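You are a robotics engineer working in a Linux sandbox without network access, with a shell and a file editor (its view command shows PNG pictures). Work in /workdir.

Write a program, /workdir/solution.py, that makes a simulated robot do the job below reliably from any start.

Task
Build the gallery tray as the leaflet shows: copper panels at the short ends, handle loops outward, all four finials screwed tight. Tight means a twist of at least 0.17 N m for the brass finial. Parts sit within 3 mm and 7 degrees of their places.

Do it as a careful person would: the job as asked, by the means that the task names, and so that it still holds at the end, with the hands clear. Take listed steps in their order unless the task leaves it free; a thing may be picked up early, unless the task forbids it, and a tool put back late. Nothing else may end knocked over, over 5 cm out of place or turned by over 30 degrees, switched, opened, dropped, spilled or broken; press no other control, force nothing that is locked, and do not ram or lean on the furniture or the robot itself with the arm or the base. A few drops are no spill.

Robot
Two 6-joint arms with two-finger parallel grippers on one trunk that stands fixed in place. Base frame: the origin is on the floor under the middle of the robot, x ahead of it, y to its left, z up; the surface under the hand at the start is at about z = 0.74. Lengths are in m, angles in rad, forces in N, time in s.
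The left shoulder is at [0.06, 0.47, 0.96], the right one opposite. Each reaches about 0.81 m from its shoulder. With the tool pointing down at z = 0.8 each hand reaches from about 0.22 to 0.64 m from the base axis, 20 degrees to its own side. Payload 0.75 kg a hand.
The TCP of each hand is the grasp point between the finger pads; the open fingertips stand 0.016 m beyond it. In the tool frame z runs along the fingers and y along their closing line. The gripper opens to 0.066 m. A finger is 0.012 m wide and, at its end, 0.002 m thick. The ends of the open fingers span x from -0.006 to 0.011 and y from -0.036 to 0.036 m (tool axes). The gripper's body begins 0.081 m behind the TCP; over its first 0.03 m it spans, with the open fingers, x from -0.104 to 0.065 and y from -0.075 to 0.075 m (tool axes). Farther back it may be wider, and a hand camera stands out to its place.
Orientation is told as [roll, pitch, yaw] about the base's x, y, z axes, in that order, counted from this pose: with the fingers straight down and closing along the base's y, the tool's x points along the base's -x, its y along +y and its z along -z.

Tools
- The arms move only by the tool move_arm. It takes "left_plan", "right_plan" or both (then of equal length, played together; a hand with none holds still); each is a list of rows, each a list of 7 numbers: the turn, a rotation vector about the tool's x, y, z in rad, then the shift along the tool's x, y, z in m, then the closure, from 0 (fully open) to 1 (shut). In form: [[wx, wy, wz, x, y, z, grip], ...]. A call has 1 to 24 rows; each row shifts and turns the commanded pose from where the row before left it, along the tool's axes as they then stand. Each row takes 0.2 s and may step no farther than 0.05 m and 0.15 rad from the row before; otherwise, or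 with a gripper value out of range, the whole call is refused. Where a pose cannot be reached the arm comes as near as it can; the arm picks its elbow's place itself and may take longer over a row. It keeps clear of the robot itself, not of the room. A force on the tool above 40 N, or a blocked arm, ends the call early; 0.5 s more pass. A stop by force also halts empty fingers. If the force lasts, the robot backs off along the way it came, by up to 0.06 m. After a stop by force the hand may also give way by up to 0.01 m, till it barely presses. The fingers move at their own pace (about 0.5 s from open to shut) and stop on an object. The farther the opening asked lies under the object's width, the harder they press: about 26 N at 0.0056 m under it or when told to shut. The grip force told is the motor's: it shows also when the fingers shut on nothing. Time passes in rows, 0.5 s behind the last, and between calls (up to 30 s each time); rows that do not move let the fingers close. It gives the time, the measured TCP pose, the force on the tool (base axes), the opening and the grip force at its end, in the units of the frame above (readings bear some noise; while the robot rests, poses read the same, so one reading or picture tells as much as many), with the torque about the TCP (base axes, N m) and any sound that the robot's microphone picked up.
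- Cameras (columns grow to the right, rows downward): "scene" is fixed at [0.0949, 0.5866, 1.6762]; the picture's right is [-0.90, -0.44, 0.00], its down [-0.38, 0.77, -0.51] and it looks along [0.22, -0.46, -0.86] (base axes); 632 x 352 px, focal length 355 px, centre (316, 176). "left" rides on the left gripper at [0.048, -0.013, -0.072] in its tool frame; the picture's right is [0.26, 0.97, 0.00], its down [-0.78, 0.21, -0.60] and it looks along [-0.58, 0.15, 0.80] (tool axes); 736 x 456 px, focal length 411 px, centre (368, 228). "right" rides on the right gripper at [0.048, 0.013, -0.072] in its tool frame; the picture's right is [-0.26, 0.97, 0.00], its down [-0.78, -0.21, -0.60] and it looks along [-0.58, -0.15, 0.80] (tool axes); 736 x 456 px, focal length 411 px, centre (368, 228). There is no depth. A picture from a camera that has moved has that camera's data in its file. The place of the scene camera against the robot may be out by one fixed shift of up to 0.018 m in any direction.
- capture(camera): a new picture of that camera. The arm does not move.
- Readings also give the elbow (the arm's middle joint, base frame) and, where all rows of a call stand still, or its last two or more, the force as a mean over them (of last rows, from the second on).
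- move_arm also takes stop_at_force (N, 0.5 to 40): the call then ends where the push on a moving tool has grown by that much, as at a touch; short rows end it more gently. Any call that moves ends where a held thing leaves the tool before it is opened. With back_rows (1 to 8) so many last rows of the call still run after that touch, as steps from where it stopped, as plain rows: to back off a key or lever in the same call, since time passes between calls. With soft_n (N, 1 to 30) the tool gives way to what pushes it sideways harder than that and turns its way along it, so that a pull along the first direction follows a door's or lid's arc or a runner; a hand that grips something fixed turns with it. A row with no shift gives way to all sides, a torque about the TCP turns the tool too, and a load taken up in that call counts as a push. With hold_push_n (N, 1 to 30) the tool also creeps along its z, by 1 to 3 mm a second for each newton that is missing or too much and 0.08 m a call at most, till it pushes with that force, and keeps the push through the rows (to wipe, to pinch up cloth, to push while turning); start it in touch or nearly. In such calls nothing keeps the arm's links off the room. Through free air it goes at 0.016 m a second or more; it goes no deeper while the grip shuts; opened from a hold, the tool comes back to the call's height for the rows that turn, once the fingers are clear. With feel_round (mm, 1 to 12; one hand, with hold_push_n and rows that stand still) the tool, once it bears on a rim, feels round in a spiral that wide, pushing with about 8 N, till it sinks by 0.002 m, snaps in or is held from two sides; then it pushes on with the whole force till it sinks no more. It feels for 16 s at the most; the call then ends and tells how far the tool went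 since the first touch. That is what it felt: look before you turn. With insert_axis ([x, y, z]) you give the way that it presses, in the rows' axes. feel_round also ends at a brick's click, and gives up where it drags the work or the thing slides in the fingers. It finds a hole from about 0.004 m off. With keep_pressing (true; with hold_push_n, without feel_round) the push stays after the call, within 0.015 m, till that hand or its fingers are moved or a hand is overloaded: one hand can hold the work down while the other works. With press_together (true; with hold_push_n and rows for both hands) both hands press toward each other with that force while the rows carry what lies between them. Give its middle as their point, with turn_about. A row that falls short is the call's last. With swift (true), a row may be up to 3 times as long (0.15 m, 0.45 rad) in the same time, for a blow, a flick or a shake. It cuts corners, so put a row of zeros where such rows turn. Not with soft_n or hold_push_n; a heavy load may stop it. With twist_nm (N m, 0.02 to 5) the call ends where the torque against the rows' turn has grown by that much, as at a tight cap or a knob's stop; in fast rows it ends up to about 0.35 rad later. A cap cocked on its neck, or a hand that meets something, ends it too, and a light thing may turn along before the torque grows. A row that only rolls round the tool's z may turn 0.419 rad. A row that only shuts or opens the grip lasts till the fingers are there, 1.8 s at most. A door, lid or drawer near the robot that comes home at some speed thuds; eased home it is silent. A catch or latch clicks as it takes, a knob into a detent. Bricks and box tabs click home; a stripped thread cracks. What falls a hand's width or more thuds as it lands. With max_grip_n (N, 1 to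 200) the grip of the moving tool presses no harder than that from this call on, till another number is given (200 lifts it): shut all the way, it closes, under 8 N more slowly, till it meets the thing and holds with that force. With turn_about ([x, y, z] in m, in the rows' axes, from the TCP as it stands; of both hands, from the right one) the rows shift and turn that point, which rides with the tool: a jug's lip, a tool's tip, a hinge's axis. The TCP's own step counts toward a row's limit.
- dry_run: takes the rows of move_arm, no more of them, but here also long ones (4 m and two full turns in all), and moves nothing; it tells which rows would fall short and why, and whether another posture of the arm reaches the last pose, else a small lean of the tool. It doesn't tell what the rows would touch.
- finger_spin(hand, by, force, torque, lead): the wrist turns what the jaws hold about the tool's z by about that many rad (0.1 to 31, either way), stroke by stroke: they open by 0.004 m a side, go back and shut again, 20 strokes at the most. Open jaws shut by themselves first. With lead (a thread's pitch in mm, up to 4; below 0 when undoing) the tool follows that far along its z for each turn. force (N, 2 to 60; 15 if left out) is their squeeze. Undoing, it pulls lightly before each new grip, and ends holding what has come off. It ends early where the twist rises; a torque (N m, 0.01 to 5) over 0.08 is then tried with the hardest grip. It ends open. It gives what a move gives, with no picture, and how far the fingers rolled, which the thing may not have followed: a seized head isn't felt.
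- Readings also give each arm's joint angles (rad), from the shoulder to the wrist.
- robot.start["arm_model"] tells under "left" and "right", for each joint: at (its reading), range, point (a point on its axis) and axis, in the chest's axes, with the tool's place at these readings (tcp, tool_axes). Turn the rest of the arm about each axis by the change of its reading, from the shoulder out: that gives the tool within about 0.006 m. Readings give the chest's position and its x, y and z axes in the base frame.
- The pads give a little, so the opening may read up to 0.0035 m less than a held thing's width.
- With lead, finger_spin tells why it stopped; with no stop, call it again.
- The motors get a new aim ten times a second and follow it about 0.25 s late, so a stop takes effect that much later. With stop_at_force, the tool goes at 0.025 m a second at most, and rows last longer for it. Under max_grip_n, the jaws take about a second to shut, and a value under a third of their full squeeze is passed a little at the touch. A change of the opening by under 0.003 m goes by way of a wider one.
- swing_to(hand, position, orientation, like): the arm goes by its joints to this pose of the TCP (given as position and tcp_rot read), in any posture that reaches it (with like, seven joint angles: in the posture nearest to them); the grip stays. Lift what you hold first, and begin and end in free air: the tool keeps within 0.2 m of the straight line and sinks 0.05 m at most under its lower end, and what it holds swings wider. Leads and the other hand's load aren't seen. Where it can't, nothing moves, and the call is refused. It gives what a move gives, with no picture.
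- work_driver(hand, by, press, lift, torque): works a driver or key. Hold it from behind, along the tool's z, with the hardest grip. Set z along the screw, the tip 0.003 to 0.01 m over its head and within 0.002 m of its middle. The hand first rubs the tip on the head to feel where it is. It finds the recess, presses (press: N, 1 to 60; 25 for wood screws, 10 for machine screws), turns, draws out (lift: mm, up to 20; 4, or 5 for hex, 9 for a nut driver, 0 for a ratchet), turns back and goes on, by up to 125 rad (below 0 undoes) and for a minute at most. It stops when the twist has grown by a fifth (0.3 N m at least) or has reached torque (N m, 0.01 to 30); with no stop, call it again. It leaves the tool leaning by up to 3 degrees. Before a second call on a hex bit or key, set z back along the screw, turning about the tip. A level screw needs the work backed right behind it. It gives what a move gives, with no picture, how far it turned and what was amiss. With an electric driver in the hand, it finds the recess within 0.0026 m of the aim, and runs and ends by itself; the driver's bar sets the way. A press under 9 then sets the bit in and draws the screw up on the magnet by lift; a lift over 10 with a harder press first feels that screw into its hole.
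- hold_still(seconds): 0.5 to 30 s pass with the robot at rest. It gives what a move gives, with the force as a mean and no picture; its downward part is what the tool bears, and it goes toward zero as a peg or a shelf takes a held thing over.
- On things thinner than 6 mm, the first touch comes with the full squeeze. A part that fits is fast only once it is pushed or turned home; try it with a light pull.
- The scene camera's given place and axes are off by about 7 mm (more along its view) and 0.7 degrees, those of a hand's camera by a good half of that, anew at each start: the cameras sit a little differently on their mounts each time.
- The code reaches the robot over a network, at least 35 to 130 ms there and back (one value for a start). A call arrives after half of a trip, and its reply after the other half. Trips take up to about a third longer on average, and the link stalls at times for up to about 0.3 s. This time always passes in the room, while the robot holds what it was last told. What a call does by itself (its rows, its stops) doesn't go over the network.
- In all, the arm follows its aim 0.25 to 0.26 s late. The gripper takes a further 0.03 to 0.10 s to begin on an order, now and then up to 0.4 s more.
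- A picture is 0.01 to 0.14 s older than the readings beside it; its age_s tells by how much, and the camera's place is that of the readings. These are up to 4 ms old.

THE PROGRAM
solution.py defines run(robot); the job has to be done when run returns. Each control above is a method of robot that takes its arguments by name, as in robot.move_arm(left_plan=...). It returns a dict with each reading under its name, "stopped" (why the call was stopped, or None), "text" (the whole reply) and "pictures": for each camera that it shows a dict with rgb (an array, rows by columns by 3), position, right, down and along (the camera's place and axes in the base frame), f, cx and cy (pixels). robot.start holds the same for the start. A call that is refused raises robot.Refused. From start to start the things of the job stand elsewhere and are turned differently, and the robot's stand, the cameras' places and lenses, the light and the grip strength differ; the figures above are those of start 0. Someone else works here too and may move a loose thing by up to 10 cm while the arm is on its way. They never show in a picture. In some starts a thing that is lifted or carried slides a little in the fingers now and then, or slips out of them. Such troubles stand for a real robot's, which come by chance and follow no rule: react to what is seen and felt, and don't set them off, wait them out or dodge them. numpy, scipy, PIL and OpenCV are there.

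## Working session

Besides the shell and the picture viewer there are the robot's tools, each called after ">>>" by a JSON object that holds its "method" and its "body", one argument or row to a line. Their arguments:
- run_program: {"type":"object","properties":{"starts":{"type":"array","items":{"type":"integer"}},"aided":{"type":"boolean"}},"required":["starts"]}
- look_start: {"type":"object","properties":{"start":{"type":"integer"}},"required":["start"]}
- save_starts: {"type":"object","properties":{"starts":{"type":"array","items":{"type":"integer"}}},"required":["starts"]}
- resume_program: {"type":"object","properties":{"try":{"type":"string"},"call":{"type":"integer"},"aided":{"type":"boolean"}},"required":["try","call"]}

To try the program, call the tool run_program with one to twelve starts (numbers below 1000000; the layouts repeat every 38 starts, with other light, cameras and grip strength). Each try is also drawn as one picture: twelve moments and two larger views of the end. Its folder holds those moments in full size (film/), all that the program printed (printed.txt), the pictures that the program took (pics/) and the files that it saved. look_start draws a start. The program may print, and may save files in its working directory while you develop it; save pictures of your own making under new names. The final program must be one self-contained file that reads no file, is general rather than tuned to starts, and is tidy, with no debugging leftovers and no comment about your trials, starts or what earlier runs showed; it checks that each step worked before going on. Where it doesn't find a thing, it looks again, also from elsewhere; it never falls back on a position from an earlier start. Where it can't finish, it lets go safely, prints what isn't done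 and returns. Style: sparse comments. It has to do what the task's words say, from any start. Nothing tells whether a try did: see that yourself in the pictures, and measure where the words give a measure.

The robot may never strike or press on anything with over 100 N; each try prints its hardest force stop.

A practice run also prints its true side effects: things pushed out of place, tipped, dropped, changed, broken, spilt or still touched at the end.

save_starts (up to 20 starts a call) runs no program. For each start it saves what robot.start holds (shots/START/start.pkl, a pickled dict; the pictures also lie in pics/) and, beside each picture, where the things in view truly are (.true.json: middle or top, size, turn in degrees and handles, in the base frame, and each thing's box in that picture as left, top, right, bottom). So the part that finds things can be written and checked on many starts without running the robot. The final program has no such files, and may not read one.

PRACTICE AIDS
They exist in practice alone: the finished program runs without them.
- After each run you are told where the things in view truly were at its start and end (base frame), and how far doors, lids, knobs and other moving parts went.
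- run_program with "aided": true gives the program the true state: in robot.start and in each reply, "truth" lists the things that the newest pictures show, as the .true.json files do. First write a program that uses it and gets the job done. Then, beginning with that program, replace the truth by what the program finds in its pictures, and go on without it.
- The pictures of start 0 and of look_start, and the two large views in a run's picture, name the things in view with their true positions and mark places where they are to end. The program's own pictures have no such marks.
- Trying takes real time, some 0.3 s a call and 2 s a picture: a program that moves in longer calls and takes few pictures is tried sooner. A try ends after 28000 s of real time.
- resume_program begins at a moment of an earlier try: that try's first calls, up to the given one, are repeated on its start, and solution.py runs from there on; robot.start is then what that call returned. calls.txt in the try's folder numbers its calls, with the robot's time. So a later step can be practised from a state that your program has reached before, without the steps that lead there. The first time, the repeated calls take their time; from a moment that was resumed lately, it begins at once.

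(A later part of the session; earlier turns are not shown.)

```bash
cd /workdir; ls; wc -l src/*.py dev/*.py; cat src/10_geom.py src/20_arm.py
```

```text
__pycache__
dev
pics
runs
shots
solution.py
src
start0
tmp
   140 src/10_geom.py
   153 src/20_arm.py
   179 src/25_shapes.py
   287 src/30_vision.py
   126 src/40_calib.py
   135 src/45_scene.py
   109 src/50_plan.py
   106 src/60_job.py
   448 src/70_build.py
    21 dev/cal1.py
    19 dev/cal2.py
    24 dev/cal3.py
    51 dev/cal4.py
     3 dev/dump.py
     2 dev/e10.py
    10 dev/e11.py
    33 dev/e12.py
    28 dev/e3.py
    28 dev/e4.py
    12 dev/e4a.py
    44 dev/e5.py
    29 dev/e6.py
    11 dev/e7.py
    16 dev/e8.py
    11 dev/e9.py
     7 dev/ed.py
     7 dev/grid.py
    49 dev/hooks.py
    11 dev/lag.py
    16 dev/lag2.py
     8 dev/lay.py
    68 dev/lib0.py
    13 dev/mont.py
    68 dev/off.py
    22 dev/parfit.py
    18 dev/reach.py
    13 dev/rect.py
    11 dev/show.py
    21 dev/sim.py
    16 dev/stats.py
    12 dev/sv.py
    63 dev/vis0.py
  2448 total
"""Builds the gallery tray with two arms, guided by the hand cameras.

Poses are 4x4 matrices in the base frame. A part's frame has its origin in the middle of its underside,
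x along its length and z up. The tray's frame lies in the middle of its upper face.
"""
import itertools
import time
from copy import copy
from functools import cache, cached_property

import cv2
import numpy as np
from scipy.optimize import linear_sum_assignment
from scipy.spatial.transform import Rotation

cv2.setNumThreads(1)
PI = np.pi
DEG = PI / 180
inv = np.linalg.inv
norm = np.linalg.norm


class Failed(Exception):
    """A step did not work."""


# ---------------------------------------------------------------- geometry

def rot_x(a):
    c, s = np.cos(a), np.sin(a)
    return np.array([[1, 0, 0], [0, c, -s], [0, s, c]])


def rot_y(a):
    c, s = np.cos(a), np.sin(a)
    return np.array([[c, 0, s], [0, 1, 0], [-s, 0, c]])


def rot_z(a):
    c, s = np.cos(a), np.sin(a)
    return np.array([[c, -s, 0], [s, c, 0], [0, 0, 1]])


def rot(vector):
    return cv2.Rodrigues(np.array(vector, float))[0]


def rotvec(T):
    return Rotation.from_matrix(T[:3, :3]).as_rotvec()


def angle(A, B):
    return np.arccos(np.clip(((A[:3, :3] * B[:3, :3]).sum() - 1) / 2, -1, 1))


def pose(R=np.eye(3), p=(0, 0, 0)):
    T = np.eye(4)
    T[:3, :3], T[:3, 3] = R, p
    return T


def shift(x=0, y=0, z=0):
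    return pose(p=(x, y, z))


def flat(x, y, z, yaw):
    return pose(rot_z(yaw), (x, y, z))


def twist(v):
    return pose(rot(v[:3]), v[3:])


def untwist(T):
    return np.r_[rotvec(T), T[:3, 3]]


def apply(T, points):
    return np.asarray(points, float) @ T[:3, :3].T + T[:3, 3]


def yaw_of(T):
    return np.arctan2(T[1, 0], T[0, 0])


def wrap(a, period=2 * PI):
    return (a + period / 2) % period - period / 2


def blend(A, B, u):
    return pose(A[:3, :3] @ rot(u * rotvec(inv(A) @ B)), A[:3, 3] + u * (B - A)[:3, 3])


def apart(A, B):
    return norm((A - B)[:3, 3])


# ---------------------------------------------------------------- kinematics

DOWN = np.diag([-1.0, 1.0, -1.0])
UPPER_ARM = np.array([0.06, 0, 0.3])
FOREARM, HAND = 0.3, 0.1997
REACH = 0.594
Q_MIN = np.array([-2.0, -1.5, 0.3, -2.0, 0.3, -2.95])
Q_MAX = np.array([2.0, 1.2, 2.95, 2.0, 2.12, 2.95])


def tool(p, yaw=0, tilt=0, roll=0):
    """Fingers down at p, leaning by tilt towards the direction yaw, which the camera faces."""
    return pose(rot_z(yaw) @ rot_y(-tilt) @ rot_x(roll) @ DOWN, p)


def forward(shoulder, q):
    upper = rot_z(q[0]) @ rot_y(q[1])
    fore = upper @ rot_y(q[2])
    R = fore @ rot_z(q[3]) @ rot_y(q[4]) @ rot_z(q[5])
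    return pose(R, shoulder + upper @ UPPER_ARM + fore[:, 2] * FOREARM + R[:, 2] * HAND)


def inverse(shoulder, T):
    w = T[:3, 3] - HAND * T[:3, 2] - shoulder
    a, b = norm(UPPER_ARM), FOREARM
    d = np.clip(norm(w), 0.05, a + b - 1e-6)
    waist, slope = np.arctan2(w[1], w[0]), np.arctan2(norm(w[:2]), w[2])
    upper = slope - np.arccos((a * a + d * d - b * b) / (2 * a * d)) - np.arctan2(UPPER_ARM[0], UPPER_ARM[2])
    fore = slope + np.arccos((b * b + d * d - a * a) / (2 * b * d))
    M = (rot_z(waist) @ rot_y(fore)).T @ T[:3, :3]
    return np.array([waist, upper, fore - upper, np.arctan2(M[1, 2], M[0, 2]),
                     np.arccos(np.clip(M[2, 2], -1, 1)), np.arctan2(M[2, 1], -M[2, 0])])


def gravity(q):
    """Rough torque of the arm's own weight on each joint."""
    fore = rot_y(q[1] + q[2])
    rolled = fore @ rot_z(q[3])
    elbow = (rot_y(q[1]) @ UPPER_ARM)[0]
    hand = rolled @ rot_y(q[4]) @ rot_z(q[5]) @ [-0.01, 0, 0.09]
    wrist = 7.35 * np.array([-hand[1], hand[0], 0])
    at_elbow = wrist[1] + 3.53 * fore[0, 2]
    return np.array([0, at_elbow + 19.8 * elbow, at_elbow, wrist @ fore[:, 2], wrist @ rolled[:, 1], 0])


# ---------------------------------------------------------------- arms

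SAG = np.array([0, -0.0025, -0.0025, -0.010, -0.006, 0])
FRICTION = np.array([0.0005, 0.0135, 0.0065, 0.0005, 0.0015, 0.0005])
OPEN = 0.066


class Arm:
    """One arm. Its methods take true poses and allow for calibration, sag and friction."""

    def __init__(self, robot, name):
        self.robot, self.name = robot, name
        self.side = 1 if name == "left" else -1
        start = robot.start
        self.shoulder = np.round(np.add(start["arm_model"][name]["point"][1], start["chest position"]), 3)
        self.read(start)
        data = start["pictures"][name]
        self.mount = inv(self.reading) @ camera_pose(data)
        self.lens = data["f"], np.array([data["cx"], data["cy"]]) - 0.5, np.array(np.shape(data["rgb"])[1::-1])
        self.calibrate(np.zeros(18))
        self.aim = self.reading
        self.goal = self.q
        self.trend = np.zeros(6)
        self.trim = np.zeros(6)
        self.grip = 0.0
        self.part, self.hold = None, None
        self.in_step = False

    def calibrate(self, errors):
        """Takes six joint offsets, the twist of the arm's foot and the twist of its camera."""
        self.offsets = errors[:6]
        self.foot = shift(*self.shoulder) @ twist(errors[6:12]) @ shift(*-self.shoulder)
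        self.to_foot = inv(self.foot)
        self.eye = self.mount @ twist(errors[12:])

    def read(self, reply):
        n = self.name
        R = Rotation.from_euler("xyz", reply[n + "_tcp_rot"]).as_matrix() @ DOWN
        self.reading = pose(R, reply[n + "_position"])
        self.q = inverse(self.shoulder, self.reading)
        self.gap = reply[n + "_finger_gap"]
        self.force = np.array(reply[n + "_ft_force"])
        self.twist = -np.dot(reply[n + "_torque"], R[:, 2])
        self.reply = reply

    def true_pose(self, q):
        return self.foot @ forward(self.shoulder, q + self.offsets)

    @property
    def tcp(self):
        return self.true_pose(self.q)

    def motors(self, T):
        return inverse(self.shoulder, self.to_foot @ T) - self.offsets

    def stretch(self, T):
        return norm((self.to_foot @ T)[:3] @ [0, 0, -HAND, 1] - self.shoulder)

    def reaches(self, T, spare=0.0):
        if not 0.13 < self.stretch(T) < REACH - spare:
            return False
        q = self.motors(T)
        return bool((q > Q_MIN).all() and (q < Q_MAX).all())

    def command(self, q):
        self.trend = np.clip(self.trend + (q - self.goal) / 0.003, -1, 1)
        self.goal = q
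        ask = q + SAG * gravity(q) + FRICTION * self.trend + self.trim
        return forward(self.shoulder, np.clip(ask, Q_MIN - 0.07, Q_MAX + [0, 0.02, 0.07, 0.07, 0.07, 0.07]))

    def send(self, aims):
        rows = []
        for T in aims:
            n = int(max(apart(self.aim, T) / 0.0495, angle(self.aim, T) / 0.149)) + 1
            for step in [blend(self.aim, T, (i + 1) / n) for i in range(n)]:
                rows.append([*untwist(inv(self.aim) @ step).tolist(), float(self.grip)])
                self.aim = step
        for i in range(0, len(rows), 24):
            self.read(self.robot.move_arm(**{self.name + "_plan": rows[i:i + 24]}))
            if self.reply["stopped"]:
                break
        if self.reply["stopped"] or apart(self.tcp, self.true_pose(self.goal)) > 0.03:
            self.lose_step()
            raise Failed(self.reply["stopped"] or f"the {self.name} arm fell short")

    def lose_step(self):
        self.aim, self.goal, self.in_step = self.reading, self.q, False
        self.trend, self.trim = np.zeros(6), -SAG * gravity(self.q)

    def get_in_step(self, T=None):
        """An absolute move in free air, after which the commanded pose is known again."""
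        self.trim = np.zeros(6)
        aim = self.command(self.goal if T is None else self.motors(T))
        turn = Rotation.from_matrix(aim[:3, :3] @ DOWN).as_euler("xyz")
        self.read(self.robot.swing_to(hand=self.name, position=aim[:3, 3].tolist(), orientation=turn.tolist(),
                                      like=self.reply[self.name + "_joint angles"]))
        self.aim, self.in_step = aim, True

    def follow(self, poses):
        self.send([self.command(self.motors(T)) for T in poses])

    def line(self, T, step=0.02, start=None):
        A = self.true_pose(self.goal) if start is None else start
        n = int(max(apart(A, T) / step, angle(A, T) / 0.12)) + 1
        return [blend(A, T, (i + 1) / n) for i in range(n)]

    def move(self, T, step=0.02):
        self.follow(self.line(T, step))

    def arc(self, A, B):
        """Poses from A to B by way of the joints, never lower than the straight line."""
        a, b = self.motors(A), self.motors(B)
        path, last = [], A
        for u in np.linspace(0, 1, 241)[1:-1]:
            T = self.true_pose(a + u * (b - a))
            T[2, 3] = max(T[2, 3], A[2, 3] + u * (B[2, 3] - A[2, 3]))
            if apart(last, T) > 0.035 or angle(last, T) > 0.115:
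                path.append(T)
                last = T
        return path + [B]

    def ease(self, T, step=0.01):
        """A short move in free air; what it misses by trims the moves that follow."""
        self.move(T, step)
        self.trim = np.clip(self.trim + 0.35 * (self.goal - self.q), -0.012, 0.012)
        log('    ease', (self.tcp - T)[:3, 3] * 1e3, (self.q - self.goal) * 1e3, self.trim * 1e3)

    def spread(self, gap):
        """Sets the opening for the next move."""
        self.grip = float(np.clip(1 - gap / OPEN, 0, 1))

    def fingers(self, gap):
        self.spread(gap)
        self.send([self.aim])

    def roll(self, turn, step=0.41, **limits):
        """Sets the fingers, then turns the last joint alone; returns why it was stopped, if it was."""
        n = int(np.ceil(abs(turn) / step))
        rows = [[0, 0, float(turn) / n if i else 0, 0, 0, 0, self.grip] for i in range(n + 1)]
        self.read(self.robot.move_arm(**{self.name + "_plan": rows}, **limits))
        self.aim, self.goal = self.aim @ flat(0, 0, 0, turn), self.goal + np.r_[0, 0, 0, 0, 0, turn]
        if self.reply["stopped"]:
            self.lose_step()
        return self.reply["stopped"]

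    def look(self):
        time.sleep(0.35)  # lets the arm come to rest
        data = self.robot.capture(camera=self.name)["pictures"][self.name]
        self.reading = camera_pose(data) @ inv(self.mount)
        self.q = inverse(self.shoulder, self.reading)
        return Picture(data, self)
```

```bash
cd /workdir; cat src/70_build.py
```

```text
# ---------------------------------------------------------------- handling the parts

PITCH = 0.001
TIGHT = 0.3


class Lost(Failed):
    def __init__(self, part):
        super().__init__(f"a {part.shape.name} is not where it was")
        self.part = part


class Handler(Workplace):
    def see_tray(self, pic, near, least=40, play=1):
        """Refits the tray; tells whether the picture pins it down at the pose near."""
        scene, arm = self.scene, pic.arm
        boxes = scene.boxes(arm.part) + (arm.part.shape.solid(pic.tcp @ arm.hold) if arm.part else [])
        T = flat(*scene.tray[:2, 3], TABLE + FLOOR, yaw_of(scene.tray))
        frame = pose(T[:3, :3], [*near[:2, 3], TABLE + FLOOR])
        fit = refit(pic, T, facing(pic, scene.tray, TRAY.edges, boxes), frame, np.array([1, 1, 15 * play, 2.5 * play, 2.5 * play, 0.5]) * MM)
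        log('    tray', fit.count, fit.match, fit.x * 1e3, fit.doubt * 1e3)
        if fit.count < least or fit.match < 0.55:
            return False
        scene.move_tray(fit.pose)
        return fit.doubt[3:5].max() < 0.0004

    def see_load(self, pic):
        """Refits the held part, which can only have slid or turned between the pads."""
        arm, shape = pic.arm, pic.arm.part.shape
        edges = np.vstack([shape.edges, shape.flowers]) if shape in PANELS else shape.edges
        T = pic.tcp @ arm.hold
        fit = refit(pic, T, facing(pic, T, edges, shape.solid(T)), pic.tcp @ shift(z=0.01),
                    np.array([10, 60, 15, 2.5, 0.4, 2]) * MM)
        log('    load', fit.count, fit.match, fit.x * 1e3, fit.doubt * 1e3)
        if fit.match > 0.4:
            arm.hold = inv(pic.tcp) @ fit.pose
        return fit.match > 0.4

    def see_part(self, pic, part, play):
        fit = locate(pic, part.shape, part.pose, self.scene.boxes(part), play)
        log('    part', *((fit.count, fit.match, fit.colour, untwist(inv(part.pose) @ fit.pose) * 1e3) if fit else ['none']))
        seen = bool(fit) and fit.match + fit.colour / 2 > 0.88
        if seen:
            part.pose = fit.pose
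        return seen

    def find_tray(self, arm):
        """Looks at the whole tray, wherever it has got to."""
        scene = self.scene
        for aside in (0, 0), (0, 0.07), (0, -0.07), (0.07, 0), (-0.07, 0):
            pic = self.look_at(scene.tray[:3, 3] + [*aside, 0], [arm], distance=0.3)
            if pic:
                if self.see_tray(pic, scene.tray, 150):
                    return
                before = scene.tray
                for T in tray_guesses(pic):
                    scene.move_tray(T @ flat(0, 0, 0, PI * (angle(T, before) > PI / 2)))
                    if self.see_tray(pic, T, 150, 2):
                        return
                scene.move_tray(before)
        raise Failed("the tray is not to be seen")

    def seek(self, shape, point):
        """Looks for a missing part, first round the point, then all over the table."""
        scene = self.scene
        rests = [shift(z=z) @ T for T in RESTS[shape] for z in (TABLE, TABLE + FLOOR)] + [IN_RACK] * (shape in PANELS)
        point = np.r_[point[:2], TABLE + 0.02]
        others = sorted(self.table_points(), key=lambda p: norm(p - point))
        for pic in itertools.chain(self.sweep([point]), self.sweep(others)):
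            for _, fit in sorted([s for rest in rests for s in scene.sight(pic, shape, rest)], key=lambda s: -s[1].count)[:2]:
                log('    sighted', fit.match, fit.seen, fit.pose[:3, 3] * 1e3, fit.pose[2, 2])
                close = self.look_at(apply(fit.pose, shape.middle), distance=0.22, turns=(40, -40, 80, -80))
                if close:
                    scene.gather([pic, close], [s for rest in rests for s in scene.sight(close, shape, rest)])
                if not scene.missing(shape):
                    log('    found', scene.parts[-1].score, scene.parts[-1].middle * 1e3, scene.parts[-1].pose[2, 2])
                    return

    def holds(self, arm):
        width = GRIPS[arm.part.shape].width
        return max(0.001, width - 0.0035) < arm.gap < width + 0.002

    def check_grip(self, arm):
        if not self.holds(arm):
            raise Failed(f"the {arm.part.shape.name} is not in the fingers")

    def take(self, move):
        arm, part, grip = move.arm, move.part, GRIPS[move.part.shape]
        part.pose = part.pose @ move.turn

        def grasp(height=0):
            return shift(z=height) @ part.pose @ move.grasp

        if part.slot is None:
            pic = self.look_at((part.middle + grasp()[:3, 3]) / 2, [arm], distance=0.21, near=grasp())
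            if not pic or not self.see_part(pic, part, 0.004):
                raise Lost(part)
        over = part.shape.heights(part.pose)[1] + 0.022 - grasp()[2, 3]
        self.travel(arm, hover(grasp(), 0.02))
        arm.spread(max(grip.opening, 0.036))
        arm.ease(grasp(over + 0.015), 0.02)
        arm.ease(grasp(over + 0.006))
        if part.slot is None and not self.see_part(arm.look(), part, 0.002):
            log('    NOT SEEN CLOSE')
        arm.spread(grip.opening)
        arm.ease(grasp(over))
        arm.move(grasp(), 0.006)
        log('    at grasp', untwist(inv(grasp()) @ arm.tcp) * 1e3)
        if (arm.tcp - grasp())[2, 3] > 0.002:
            arm.move(grasp(-min(0.004, (arm.tcp - grasp())[2, 3])))
        if (arm.tcp - grasp())[2, 3] > 0.005:
            raise Failed(f"the fingers do not get down to the {part.shape.name}")
        arm.fingers(0)
        arm.part, arm.hold = part, twist(untwist(inv(arm.tcp) @ grasp()) * [0, 1, 0, 1, 0, 1]) @ inv(move.grasp)
        log('    gap', arm.gap * 1e3, untwist(inv(grasp()) @ arm.tcp) * 1e3)
        self.check_grip(arm)

    def carry(self, arm, to, on_tray):
        """Brings the held part over the pose to, by way of a pose that shows the tray; tells whether it is there."""
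        scene = self.scene
        T = to @ inv(arm.hold)
        T = hover(T, T[2, 3] - arm.part.shape.heights(to)[0])
        self.rise(arm)
        self.check_grip(arm)
        boxes = scene.boxes(arm.part)

        def worth(P):
            view = View(arm, arm.motors(P))
            edges = facing(view, scene.tray, TRAY.edges[::3], boxes + arm.part.shape.solid(P @ arm.hold))
            across = 1 - edges[view.shows(apply(scene.tray, edges[:, :3])), 3:5] ** 2
            return min(across.sum(0).min(), 30) - 50 * apart(P, T)

        drawn_back = [shift(*rot_z(yaw_of(T)) @ X * d) @ T for d in (-0.04, 0.04, 0.08, 0.12, 0.16, 0.2, 0.25)]
        self.travel(arm, max([T] + [P for P in drawn_back if on_tray and free_cost(arm, P, boxes) < np.inf], key=worth))
        self.check_grip(arm)
        pic = arm.look()
        self.see_load(pic)
        return self.see_tray(pic, to)

    def height_over(self, arm, to):
        middle = arm.part.shape.middle
        return (apply(arm.tcp @ arm.hold, middle) - apply(to, middle))[2]

    def thread(self, arm, place, entry, sway):
        """Lowers the load past an opening while the wrist sways it round; tells whether it went in."""
        T, end = place() @ inv(arm.hold), max(entry - 0.009, -0.002)
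        poses, size = [], np.array([1 / HAND, 1 / HAND, 0.5 / max(0.02, arm.part.shape.half[0])]) * sway
        for k, height in enumerate(np.linspace(entry + 0.002, entry - 0.004, 14)):
            turn = rot(size * [np.cos(1.1 * k), np.sin(1.1 * k), np.sin(0.7 * k)])
            poses.append(shift(z=height) @ T @ shift(z=-HAND) @ pose(turn) @ shift(z=HAND))
        arm.follow(arm.line(poses[0], 0.004) + poses[1:] + arm.line(shift(z=end) @ T, 0.002, poses[-1]))
        height = self.height_over(arm, place())
        log('    thread', entry * 1e3, (height - entry) * 1e3, (arm.tcp - T)[:2, 3] * 1e3, arm.force)
        return height < entry - (0.0028 if arm.part.shape is FINIAL else 0.0045)

    def enter(self, arm, place, entries, sway):
        """Lines the load up with its seat and lowers it there; where it catches, it is lifted out again."""
        def goal(height):
            return shift(z=height) @ place() @ inv(arm.hold)

        def sinks():
            for entry in entries:
                if not self.thread(arm, place, entry, sway):
                    return False
            if arm.part.shape is FINIAL:
                return True
            for height in [*np.arange(entry - 0.016, 0.004, -0.013), -0.002]:
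                arm.move(goal(height), 0.004)
                log('    sink', height * 1e3, self.height_over(arm, place()) * 1e3, (arm.tcp - goal(0))[:2, 3] * 1e3, arm.force)
                if self.height_over(arm, place()) > height + 0.0055:
                    return False
            return True

        arm.ease(goal(entries[0] + 0.018))
        arm.ease(goal(entries[0] + 0.012))
        self.check_grip(arm)
        pic = arm.look()
        self.see_load(pic)
        self.see_tray(pic, goal(0))
        if self.height_over(arm, place()) < entries[0] + 0.008:
            arm.move(goal(entries[0] + 0.018))
        arm.ease(goal(entries[0] + 0.006))
        if sinks():
            return True
        arm.move(goal(entries[0] + 0.028), 0.008)
        return False

    def give(self, arm, target, slot=None):
        part, scene, grip = arm.part, self.scene, GRIPS[arm.part.shape]
        on_tray, seat = scene.over_tray(target[:3, 3]), inv(scene.tray) @ target

        def place():
            return scene.tray @ seat if on_tray else target

        if not self.carry(arm, target, on_tray) and on_tray:
            self.find_tray(arm)
        T = place() @ inv(arm.hold)
        T = hover(T, T[2, 3] - part.shape.heights(target)[0])
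        if apart(T, arm.tcp) > 0.01:
            self.travel(arm, T)
        if slot is not None or part.shape in PANELS and abs(target[2, 1]) < 0.3:
            entries = [0.0475, 0.038] if part.shape is POST and abs(seat[0, 3]) < 0.01 else grip.entries if on_tray else [0.01]
            if not any(self.enter(arm, place, entries, grip.sway * k) for k in (1, 1.3, 1.8, 1, 2.5, 1.5)):
                raise Failed(f"the {part.shape.name} does not go in")
        else:
            arm.move(shift(z=-0.001) @ place() @ inv(arm.hold), 0.006)
        log('    seated', self.height_over(arm, place()) * 1e3, (arm.tcp @ arm.hold - place())[:2, 3] * 1e3, arm.force)
        self.check_grip(arm)
        if part.shape is FINIAL and slot is not None:
            self.screw(arm, slot)
        part.pose, part.slot, arm.part = place(), slot, None
        arm.fingers(grip.opening)
        pic = self.look_at(0.8 * part.middle + 0.2 * scene.tray[:3, 3], [arm], distance=0.23, near=arm.tcp)
        if pic:
            self.see_tray(pic, part.pose)
            keep = part.pose
            self.see_part(pic, part, 0.002)
            part.pose = keep

    def pull_tray(self, step):
        """Slides the tray by a part that sits on its middle line; tells whether there was one to hold."""
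        scene, moves = self.scene, []
        for part in scene.riders():
            lever = (part.middle - scene.tray[:3, 3]) * [1, 1, 0]
            if part.slot is not None and norm(np.cross(lever, step)) < 0.01 * norm(step):
                to = shift(*step) @ part.pose
                take = grip_costs(self.arms, part.shape, part.pose, scene.boxes(part))
                moves.append(Move(self.arms, part, take, grip_costs(self.arms, part.shape, to, []), to))
                moves[-1].cost += DETOUR * (lever @ step < 0)
        move = min(moves, key=lambda m: m.cost, default=None)
        if move is None or move.cost == np.inf:
            return False
        arm, start = move.arm, scene.tray
        log('PULL', step * 1e3, move.part.shape.name, move.cost, arm.name)
        self.take(move)
        before = arm.tcp
        for _ in range(2):
            arm.move(shift(*(step - (arm.tcp - before)[:3, 3])[:2]) @ arm.true_pose(arm.goal), 0.004)
            log('    pulled', (arm.tcp - before)[:3, 3] * 1e3, arm.force)
        arm.move(arm.tcp)
        scene.move_tray(shift(*(arm.tcp - before)[:2, 3]) @ start)
        arm.part = None
        arm.fingers(GRIPS[move.part.shape].opening)
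        self.find_tray(arm)
        return True

    def slide_rail(self, rail, arm, touch, step):
        """Draws a rail over the table with the shut fingers' tip in one of its holes."""
        def at(height):
            return shift(z=height) @ rail.pose @ touch

        pic = self.look_at(rail.middle, [arm], distance=0.3, near=at(0))
        if not pic or not self.see_part(pic, rail, 0.004):
            raise Lost(rail)
        arm.spread(0)
        self.travel(arm, hover(at(0), 0.02))
        for height in 0.025, 0.016, 0.008:
            arm.ease(at(height), 0.02)
        arm.move(at(-0.007), 0.003)
        before = arm.tcp
        log('    pressed', (arm.tcp - at(0))[:3, 3] * 1e3, arm.force)
        arm.move(shift(*step) @ at(-0.007), 0.005)
        log('    slid', (arm.tcp - at(0))[:3, 3] * 1e3, arm.force)
        rail.pose = shift(*(arm.tcp - before)[:2, 3]) @ rail.pose
        arm.move(shift(z=0.008) @ arm.tcp, 0.002)
        pic = self.look_at(rail.middle, [arm], distance=0.3, near=arm.tcp)
        if not pic or not any(self.see_part(pic, rail, play) for play in (0.008, 0.02)):
            raise Lost(rail)

    def finial_height(self, arm, slot, guess):
        pic = arm.look()
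        self.see_tray(pic, self.scene.tray @ slot)
        T = shift(z=guess) @ self.scene.tray @ slot
        fit = refit(pic, T, facing(pic, T, FINIAL.edges, FINIAL.solid(T)), T, np.array([3, 3, 0.01, 0.7, 0.7, 3]) * MM)
        log('    finial', fit.match, fit.x[3:] * 1e3, (guess + fit.x[5]) * 1e3)
        return guess + fit.x[5] if fit.match > 0.3 else None

    def screw(self, arm, slot):
        """Runs the held finial down its thread in light strokes, then tightens it with the full grip."""
        def regrip(start):
            arm.fingers(0.036)
            arm.move(shift(z=0.012) @ arm.true_pose(arm.goal))
            if not arm.in_step:
                arm.trim = trim
            arm.roll(start - arm.goal[5])
            seen = self.finial_height(arm, slot, height)
            T = tool((self.scene.tray @ slot)[:3, 3] + (height + 0.021) * Z, yaw_of(arm.true_pose(arm.goal)) + PI)
            arm.ease(shift(z=0.005) @ T)
            arm.ease(T)
            arm.spread(0)
            return seen

        height, trim = 0.0065, arm.trim
        for _ in range(12):
            turn = 2.85 - arm.goal[5]
            stopped = arm.roll(turn, twist_nm=0.08, max_grip_n=9)
            log('    stroke', arm.q[5], arm.twist, arm.force, arm.gap * 1e3, (arm.tcp - self.scene.tray @ slot)[:3, 3] * 1e3)
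            height = 0 if stopped else max(0, height - PITCH * turn / 2 / PI)
            regrip(-1 if stopped else -2.85)
            if stopped:
                break
        for _ in range(14):
            arm.roll(0.15, max_grip_n=200)
            log('    tighten', arm.q[5], (arm.goal - arm.q)[5] * 1e3, arm.twist, arm.force, arm.gap * 1e3)
            if arm.twist > TIGHT:
                break


class Builder(Handler):
    def halfway_places(self, part):
        """Free places where a part can be set down to be taken anew, the handiest for both arms first."""
        scene, shape = self.scene, part.shape
        if shape in PANELS:
            places = [scene.tray @ S for S in [slot(0, 0, 0, 90)] + scene.open_slots(shape)]
            return [T for T in places if all(apart(T, other.pose) > 0.045 for other in scene.parts)]
        turns = {FINIAL: [0], POST: (0, 30, 60), RAIL: (0, 15, -15), HANDLE: range(0, 360, 30)}[shape]
        places, boxes = [], scene.boxes(part)
        for p, turn in itertools.product(grid(range(220, 621, 15), range(-240, 241, 30), [0]), turns):
            T = flat(*p[:2], TABLE + FLOOR * scene.over_tray(p), yaw_of(scene.tray) + turn * DEG)
            if scene.on_table(apply(T, shape.corners)):
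                room = clearance(apply(shift(z=0.02 * scene.over_tray(p)) @ T, shape.edges[::3, :3]), 0, boxes + PLATFORM)
                if room > 0.008:
                    places.append((norm(p[:2] - [0.3, 0]) - 3 * room + RANDOM.uniform(0, 0.1), T))
        return [T for _, T in sorted(places, key=lambda place: place[0])[:50]]

    def best_slide(self, rail, give):
        """The slide that makes a rail handiest: cost, arm, the tool's pose in the rail's frame, and step."""
        scene, boxes = self.scene, self.scene.boxes(rail)

        def awkward(arm, T):
            return pose_cost(arm, T, hand_balls(0, arm.side), boxes) if arm.reaches(hover(T, 0.02)) else np.inf

        touches = [(arm, hole, tool(rail.middle + rail.pose[:3, 0] * hole + RAIL.half[2] * Z, yaw * DEG, tilt * DEG)
                    @ shift(*-FINGER[0][0])) for arm, hole, yaw, tilt in
                   itertools.product(self.arms, (-0.125, 0, 0.125), range(0, 360, 15), (25, 35, 45))]
        touches = [touch for touch in touches if awkward(touch[0], touch[2]) < np.inf]
        outline, options = apply(rail.pose, RAIL.edges[::4, :3]), [(np.inf,)]
        for step in grid(range(-90, 91, 15), range(-120, 121, 40), [0]):
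            if step.any() and scene.on_table(apply(rail.pose, RAIL.corners * 0.7) + step) and all(
                    clearance(outline + u * step, 0, boxes) > 0.013 * u for u in (0.25, 0.5, 0.75, 1)):
                take = grip_costs(self.arms, RAIL, shift(*step) @ rail.pose, boxes)
                cost = Move(self.arms, rail, take, give, rail.pose).cost + 10 * norm(step)
                along, across, _ = step @ rail.pose[:3, :3]
                options += [(cost + awkward(arm, T) + awkward(arm, shift(*step) @ T) + 0.5 * T[:3, 2] @ step / norm(step),
                             arm, inv(rail.pose) @ T, step) for arm, hole, T in touches
                            if cost < min(o[0] for o in options) and (not hole or along * np.sign(hole) > 4 * abs(across))]
        return min(options, key=lambda o: o[0])

    def plan(self, parts, slots):
        """The best move for one of these parts: straight to a slot if that is easy, or else halfway."""
        scene, arms, shape = self.scene, self.arms, parts[0].shape
        takes = [grip_costs(arms, shape, part.pose, scene.boxes(part)) for part in parts]
        gives = [grip_costs(arms, shape, scene.tray @ S, scene.boxes(*parts), shape is FINIAL) for S in slots]
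        moves = [[Move(arms, part, take, give, scene.tray @ S, S) for S, give in zip(slots, gives)]
                 for part, take in zip(parts, takes)]
        pairs = zip(*linear_sum_assignment([[min(move.cost, 100) for move in row] for row in moves]))
        # Panels change hands in open slots, so the hardest goes first; other parts make room for each other.
        for i, j in sorted(pairs, key=lambda pair: moves[pair[0]][pair[1]].cost, reverse=shape in PANELS):
            best, part = moves[i][j], parts[i]
            for T in self.halfway_places(part) if best.cost > DETOUR else []:
                there = grip_costs(arms, shape, T, scene.boxes(part))
                move = Move(arms, part, takes[i], there, T)
                move.cost += Move(arms, part, there, gives[j], T).cost + DETOUR
                best = min(best, move, key=lambda m: m.cost)
            if shape is RAIL and best.cost > 2 * DETOUR:
                cost, *slide = self.best_slide(part, gives[j])
                if cost + DETOUR < best.cost:
                    best.cost, best.slide = cost + DETOUR, slide
            best.bound_for = slots[j]
            if best.cost < np.inf:
                break
        return best

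    def shift_tray(self, least_x=0.0):
        """Slides the tray, as little as will do, to where the hands reach its corners upright; tells whether it did."""
        scene = self.scene
        boxes = scene.boxes(TRAY, *scene.riders()) + PLATFORM
        outline = apply(scene.tray, slab(147, 84.5, -9, 0, 5)[:, :3])

        def strain(step):
            corners = [tool((scene.tray @ S)[:3, 3] + step + 0.04 * Z) for S in SLOTS[FINIAL]]
            stretch = max(min(arm.stretch(T) for arm in self.arms) for T in corners)
            return max(0, stretch - 0.565) + max(0, least_x - scene.tray[0, 3] - step[0]) + 0.1 * norm(step)

        def free(a, b):
            return all(scene.on_table(apply(shift(*s) @ scene.tray, TRAY.corners[:8] * 0.8))
                       and clearance(outline + s, 0, boxes) > 0.012 for s in (a / 2, a, a + b / 2, a + b) if s.any())

        ways = [(scene.tray[:3, 1] * y, scene.tray[:3, 0] * x) for x, y, _ in grid(*[range(-120, 121, 15)] * 2, [0])]
        ways.sort(key=lambda way: strain(sum(way)) + 0.008 * sum(step.any() for step in way))
        way = next(way for way in ways if free(*way))
        return strain(np.zeros(3)) > 0.015 and any([step.any() and self.pull_tray(step) for step in way])

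    def recover(self, trouble):
        """Gets the hands free again after a step has failed."""
        scene, arm = self.scene, self.busy
        part = trouble.part if isinstance(trouble, Lost) else arm.part
        if arm.part and self.holds(arm):
            self.give(arm, part.pose, part.slot)
        elif part:
            self.last_seen = arm.tcp[:3, 3] if arm.part else part.middle
            scene.parts.remove(part)
            if arm.part:
                arm.part = None
                arm.fingers(max(arm.gap + 0.01, GRIPS[part.shape].opening))
        self.rise(arm)

    def advance(self, shape):
        scene = self.scene
        if scene.missing(shape):
            self.seek(shape, self.last_seen)
        if not scene.loose(shape):
            raise Failed(f"a {shape.name} is nowhere to be seen")
        if shape is FINIAL:
            self.shift_tray()
        parts, slots = scene.loose(shape), scene.open_slots(shape)
        for _ in range(3):
            move = self.plan(parts, slots)
            if move.cost > 3 * DETOUR and self.shift_tray(0.395 * (shape is RAIL)):
                move = self.plan(parts, slots)
            if move.cost == np.inf:
                raise Failed(f"a {shape.name} or its place is out of reach")
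            log_move(self, move)
            if move.slide:
                self.slide_rail(move.part, *move.slide)
            else:
                self.take(move)
                self.give(move.arm, move.to, move.slot)
            if move.part.slot is not None:
                break
            parts, slots = [move.part], [move.bound_for]

    def build(self, shapes=SLOTS):
        self.last_seen = self.scene.tray[:3, 3]
        for shape in shapes:
            troubles = 0
            for _ in range(4 * len(SLOTS[shape]) + 6):
                if not self.scene.open_slots(shape) or troubles > 2:
                    break
                try:
                    save_state(self)
                    self.advance(shape)
                except Failed as trouble:
                    log('TROUBLE', trouble)
                    troubles += 1
                    self.recover(trouble)
```

```bash
cd /workdir; cat src/60_job.py dev/hooks.py dev/e12.py dev/ed.py
```

```text
# ---------------------------------------------------------------- getting about and looking

def parked(arm):
    return tool((0.32, 0.48 * arm.side, 0.95))


class Workplace:
    def __init__(self, robot):
        self.robot = robot
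        self.arms = [Arm(robot, "left"), Arm(robot, "right")]
        self.scene = None
        self.busy = None

    def rise(self, arm):
        """Straight up till the hand and its load are over everything, drawing in where the reach ends."""
        T = arm.true_pose(arm.goal)
        low = arm.part.shape.heights(T @ arm.hold)[0] if arm.part else T[2, 3] - 0.02
        if low < TRAVEL_HEIGHT - 0.005:
            top = hover(T, T[2, 3] - low)
            while arm.stretch(top) > REACH:
                top = shift(*0.01 * (arm.shoulder - top[:3, 3])[:2]) @ top
            arm.follow(arm.line(blend(T, top, 0.4), 0.01) + arm.line(top, 0.02, blend(T, top, 0.4)))
        if not arm.in_step:
            arm.get_in_step()

    def travel(self, arm, T):
        if self.busy not in (None, arm):
            self.travel(self.busy, parked(self.busy))
        self.busy = arm
        self.rise(arm)
        A = arm.true_pose(arm.goal)
        centres, radii = hand_balls(OPEN, arm.side)
        if arm.part:
            load = apply(arm.hold, arm.part.shape.corners)
            centres, radii = np.vstack([centres, load]), np.r_[radii, np.zeros(len(load))]
        boxes = PLATFORM + (self.scene.boxes(arm.part) if self.scene else [])
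        middle, ways = arm.true_pose((arm.motors(A) + arm.motors(T)) / 2), [arm.arc(A, T)]
        for inward, up in itertools.product((0, 0.15, 0.3), (0.03, 0.08)):
            via = shift(*inward * (arm.shoulder - middle[:3, 3])[:2], max(A[2, 3], T[2, 3]) - middle[2, 3] + up) @ middle
            if arm.reaches(via):
                ways.append(arm.arc(A, via) + arm.arc(via, T))
        arm.follow(max(ways, key=lambda way: min(0.015, *[clearance(apply(P, centres), radii, boxes) for P in way])
                       - 1e-4 * len(way)))

    def look_at(self, point, arms=None, **options):
        view = view_of(arms or self.arms, np.array(point), self.scene.boxes(), **options)
        if view:
            arm, T = view
            self.rise(arm)
            arm.spread(0 if arm.part else OPEN)
            self.travel(arm, T)
            return arm.look()

    def calibrate(self):
        for arm in self.arms:
            arm.get_in_step(parked(arm))
        calibration, pics = Calibration(self.arms), []
        for arm in self.arms:
            for dx, dy in (0, 0), (0.04, -0.08), (0.04, 0.08), (-0.05, -0.08), (-0.05, 0.08), (0, -0.16), (0, 0.16):
                centre = calibration.tray()[:3, 3] if calibration.views else np.array([0.42, 0, TABLE])
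                self.travel(arm, view_pose(arm, centre + [dx, dy, 0], 0.33, -arm.side * 70 * DEG, 20 * DEG, row=140))
                if calibration.add(arm.look()):
                    break
            else:
                raise Failed("the tray was not found")
            for T in calibration_poses(arm, calibration.tray()[:3, 3]):
                self.travel(arm, T)
                pics.append(arm.look())
                calibration.add(pics[-1])
        log('calibrated', len(calibration.views), calibration.cost, calibration.x[36:] * 1e3, calibration.x[:6] * 1e3, calibration.x[18:24] * 1e3)
        for pic in pics:
            pic.place()
        self.scene = Scene(calibration.tray())
        self.calx = calibration.x  # DEV
        return pics

    def sweep(self, points):
        """Pictures that together show the table round all these points."""
        pics, square = [], grid((-55, 55), (-55, 55), [0])
        for point in points:
            if not any(norm(pic.camera[:3, 3] - point) < 0.36 and pic.shows(point + square).all()
                       for pic in pics):
                pic = self.look_at(point)
                if pic:
                    pics.append(pic)
                    yield pic

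    def table_points(self):
        rows = [grid((-170, -50, 70, 190)[::1 - 2 * (i % 2)], [y], [10]) for i, y in enumerate(range(-480, 481, 120))]
        return np.vstack(rows) + self.scene.tray[:3, 3]

    def survey(self):
        pics = self.calibrate()
        scene = self.scene
        pics += filter(None, [self.look_at(scene.tray[:3, 3] + [0.22, y, 0], self.arms[1:], distance=0.4) for y in (0.1, -0.1)])
        leaflet = find_leaflet(pics, scene.tray)
        if leaflet is not None:
            scene.leaflet = leaflet_box(leaflet)
        close = list(self.sweep(p for p in self.table_points() if not scene.over_tray(p)))
        scene.gather(pics + close, [s for pic in close for shape in SLOTS
                                    for s in scene.sight(pic, shape, IN_RACK if shape in PANELS else shift(z=TABLE))])
        scene.find_rack()
        log('leaflet', None if leaflet is None else (leaflet[:2, 3] * 1e3, yaw_of(leaflet) / DEG), len(close), {s.name: scene.missing(s) for s in SLOTS})
        pickle.dump(dict(tray=scene.tray, leaflet=scene.leaflet, rack=scene.rack, x=self.calx, parts=[(p.shape.name, p.pose, p.score) for p in scene.parts]), open('scene.pkl', 'wb'))  # DEV

# ---- dev hooks
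import pickle, os, time, sys, re
np.set_printoptions(precision=1, suppress=True, linewidth=200)
_LOGF = open('log.txt', 'a', buffering=1)
CALLS = []; NOW = [0, 0]
def log(*a): print('[%d %ds p%d]' % (len(CALLS), NOW[0], NOW[1] - 1), *[('%.3g' % v if isinstance(v, (float, np.floating)) else v) for v in a], file=_LOGF)
class Rec:
    def __init__(s, robot):
        s._r = robot; s.start = robot.start; s.Refused = robot.Refused; s.f = open('calls.pkl', 'wb'); s.n = 0
        pickle.dump(robot.start, s.f)
    def __getattr__(s, k):
        def f(**kw):
            try: r = getattr(s._r, k)(**kw)
            except s.Refused as e:
                pickle.dump((k, kw, str(e)), s.f); s.f.flush(); log('REFUSED', k, e); raise
            c = dict(r); c['pictures'] = {n: {a: b for a, b in p.items() if a != 'rgb'} for n, p in r['pictures'].items()}
            CALLS.append(k); pickle.dump((k, kw, c), s.f); s.f.flush(); NOW[0] = r.get('time') or NOW[0]
            if r.get('truth'): s.truth = r['truth']
            ex = {a: b for a, b in c.items() if not a.startswith(('left_', 'right_', 'chest', 'left joints', 'right joints')) and a not in ('pictures', 'truth', 'text', 'time', 'taken', 'stops so far') and b}
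            if ex: log('  reply', k, ex)
            return r
        return f
_SHOTF = open('shots.pkl', 'wb'); _look = Arm.look
def _shot(arm):
    p = _look(arm); NOW[1] += 1
    pickle.dump(dict(tag=sys._getframe(1).f_code.co_name, h=arm.name, call=len(CALLS), camera=p.camera, tcp=p.tcp, gap=p.gap, q=p.q, hold=arm.hold, held=arm.part and arm.part.shape.name, truth=arm.robot.__dict__.get('truth'),
                     scene=JOB and JOB[0].scene and (JOB[0].scene.tray, [(q.shape.name, q.pose, q.slot is not None) for q in JOB[0].scene.parts if q is not arm.part])), _SHOTF); _SHOTF.flush(); return p
Arm.look = _shot
JOB = []; _init = Workplace.__init__
def _init2(self, robot): JOB.append(self); _init(self, Rec(robot))
Workplace.__init__ = _init2
def save_state(b):
    sc=b.scene
    pickle.dump(dict(tray=sc.tray,leaflet=sc.leaflet,rack=sc.rack,footing=sc.footing,x=b.calx,mounts=[a.mount for a in b.arms],busy=b.arms.index(b.busy),
        parts=[(p.shape.name,p.pose,None if p.slot is None else [S is p.slot for S in SLOTS[p.shape]].index(True)) for p in sc.parts]),open('state_%d.pkl'%len(CALLS),'wb'))
def load_state(b,f):
    d=pickle.load(open(f,'rb'));sc=b.scene=Scene(d['tray']);sc.leaflet,sc.rack,sc.footing,b.calx=d['leaflet'],d['rack'],d['footing'],d['x'];SH={s.name:s for s in SLOTS}
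    for i,a in enumerate(b.arms): a.mount=d['mounts'][i];a.calibrate(d['x'][18*i:18*i+18]);a.get_in_step()
    b.busy=b.arms[d['busy']]
    for n,T,k in d['parts']: sc.parts.append(Part(SH[n],T));sc.parts[-1].slot=None if k is None else SLOTS[SH[n]][k]
def log_move(b,m):
    G=GRIPS[m.part.shape];j=[g is m.grasp for g in G.poses].index(True)
    log('MOVE',m.part.shape.name,m.cost,m.arm.name,m.part.middle*1e3,m.to[:3,3]*1e3,G.tilts[j],round(m.grasp[0,3]*1e3),'RELAY'*(m.slot is None),m.slide and ('SLIDE',m.slide[0].name,(m.part.pose@m.slide[1])[:3,2]*10,round(m.slide[1][0,3]*1e3),m.slide[2]*1e3) or '')
START=int(os.getcwd().split('start')[-1].split('_')[0]) if 'start' in os.getcwd() else 0
def resume(robot, run, call):
    first = pickle.load(open('/workdir/runs/%s/calls.pkl' % run, 'rb'))
    robot.start = {**first, **robot.start, 'pictures': first['pictures'], 'arm_model': first['arm_model']}
    b = Builder(robot); load_state(b, '/workdir/runs/%s/state_%d.pkl' % (run, call)); b.last_seen = b.scene.tray[:3, 3]; return b
def screw(self, arm, slot):
    part = arm.part
    def seen():
        pic = arm.look(); self.see_tray(pic, self.scene.tray @ slot); to = self.scene.tray @ slot
        T = shift(z=H[0]) @ to
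        fit = refit(pic, T, facing(pic, T, FINIAL.edges, FINIAL.solid(T)), T, np.array([5, 5, .01, 1, 1, 3]) * MM)
        log('    finial', fit.match, (fit.pose - to)[:3, 3] * 1e3); H[0] = (fit.pose - to)[2, 3]
    def st(t): log('   ', t, 'q5', arm.q[5], 'lag', (arm.goal[5] - arm.q[5]) * 1e3, 'tq', arm.reply[arm.name + '_torque'], 'F', arm.force, 'gap', arm.gap * 1e3, arm.reply[arm.name + '_grasp_force'], (arm.tcp - self.scene.tray @ slot)[:3, 3] * 1e3)
    H = [0.009]
    def regrip(q5, force):
        arm.fingers(0.034); arm.roll(q5 - arm.goal[5]); seen()
        T = arm.true_pose(arm.goal); arm.move(tool((self.scene.tray @ slot)[:3, 3] + (max(0, H[0]) + 0.021) * Z, yaw_of(T) + PI)); st('over')
        arm.spread(0); arm.roll(0, max_grip_n=force); st('shut')
    st('start')
    for k in range(12):
        s = arm.roll(2.85 - arm.goal[5], twist_nm=0.08); st('stroke')
        if s: break
        regrip(-2.85, 8)
    for tq in (0.1, 0.2, 0.2, 0.3, 0.4, 0.6, 1.0):
        regrip(-1, 200)
        arm.roll(1.15, 0.05, twist_nm=tq); st('tight %g' % tq)
    arm.fingers(0.04); seen()
    part.pose, part.slot, arm.part = self.scene.tray @ slot, slot, None
    self.rise(arm)
Handler.screw = screw
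def run(robot):
    for sh in (RAIL,HANDLE,FINIAL):
        for S in SLOTS[sh]: S[2,3]-=.002
        GRIPS[sh].entry+=.002
    del SLOTS[FINIAL][1:3]
    b=resume(robot,'015_start28',197)
    b.scene.missing=lambda s,f=b.scene.missing:f(s)+2*(s is FINIAL)
    b.advance(FINIAL)
def sub(f,*pairs):
    s=open(f).read()
    for a,b in zip(pairs[::2],pairs[1::2]):
        assert s.count(a)==1,(f,a,s.count(a)); s=s.replace(a,b)
    open(f,'w').write(s)
def cut(f,a,b,new):
    s=open(f).read();i=s.index(a);j=s.index(b,i+1) if b else len(s);open(f,'w').write(s[:i]+new+s[j:])
```

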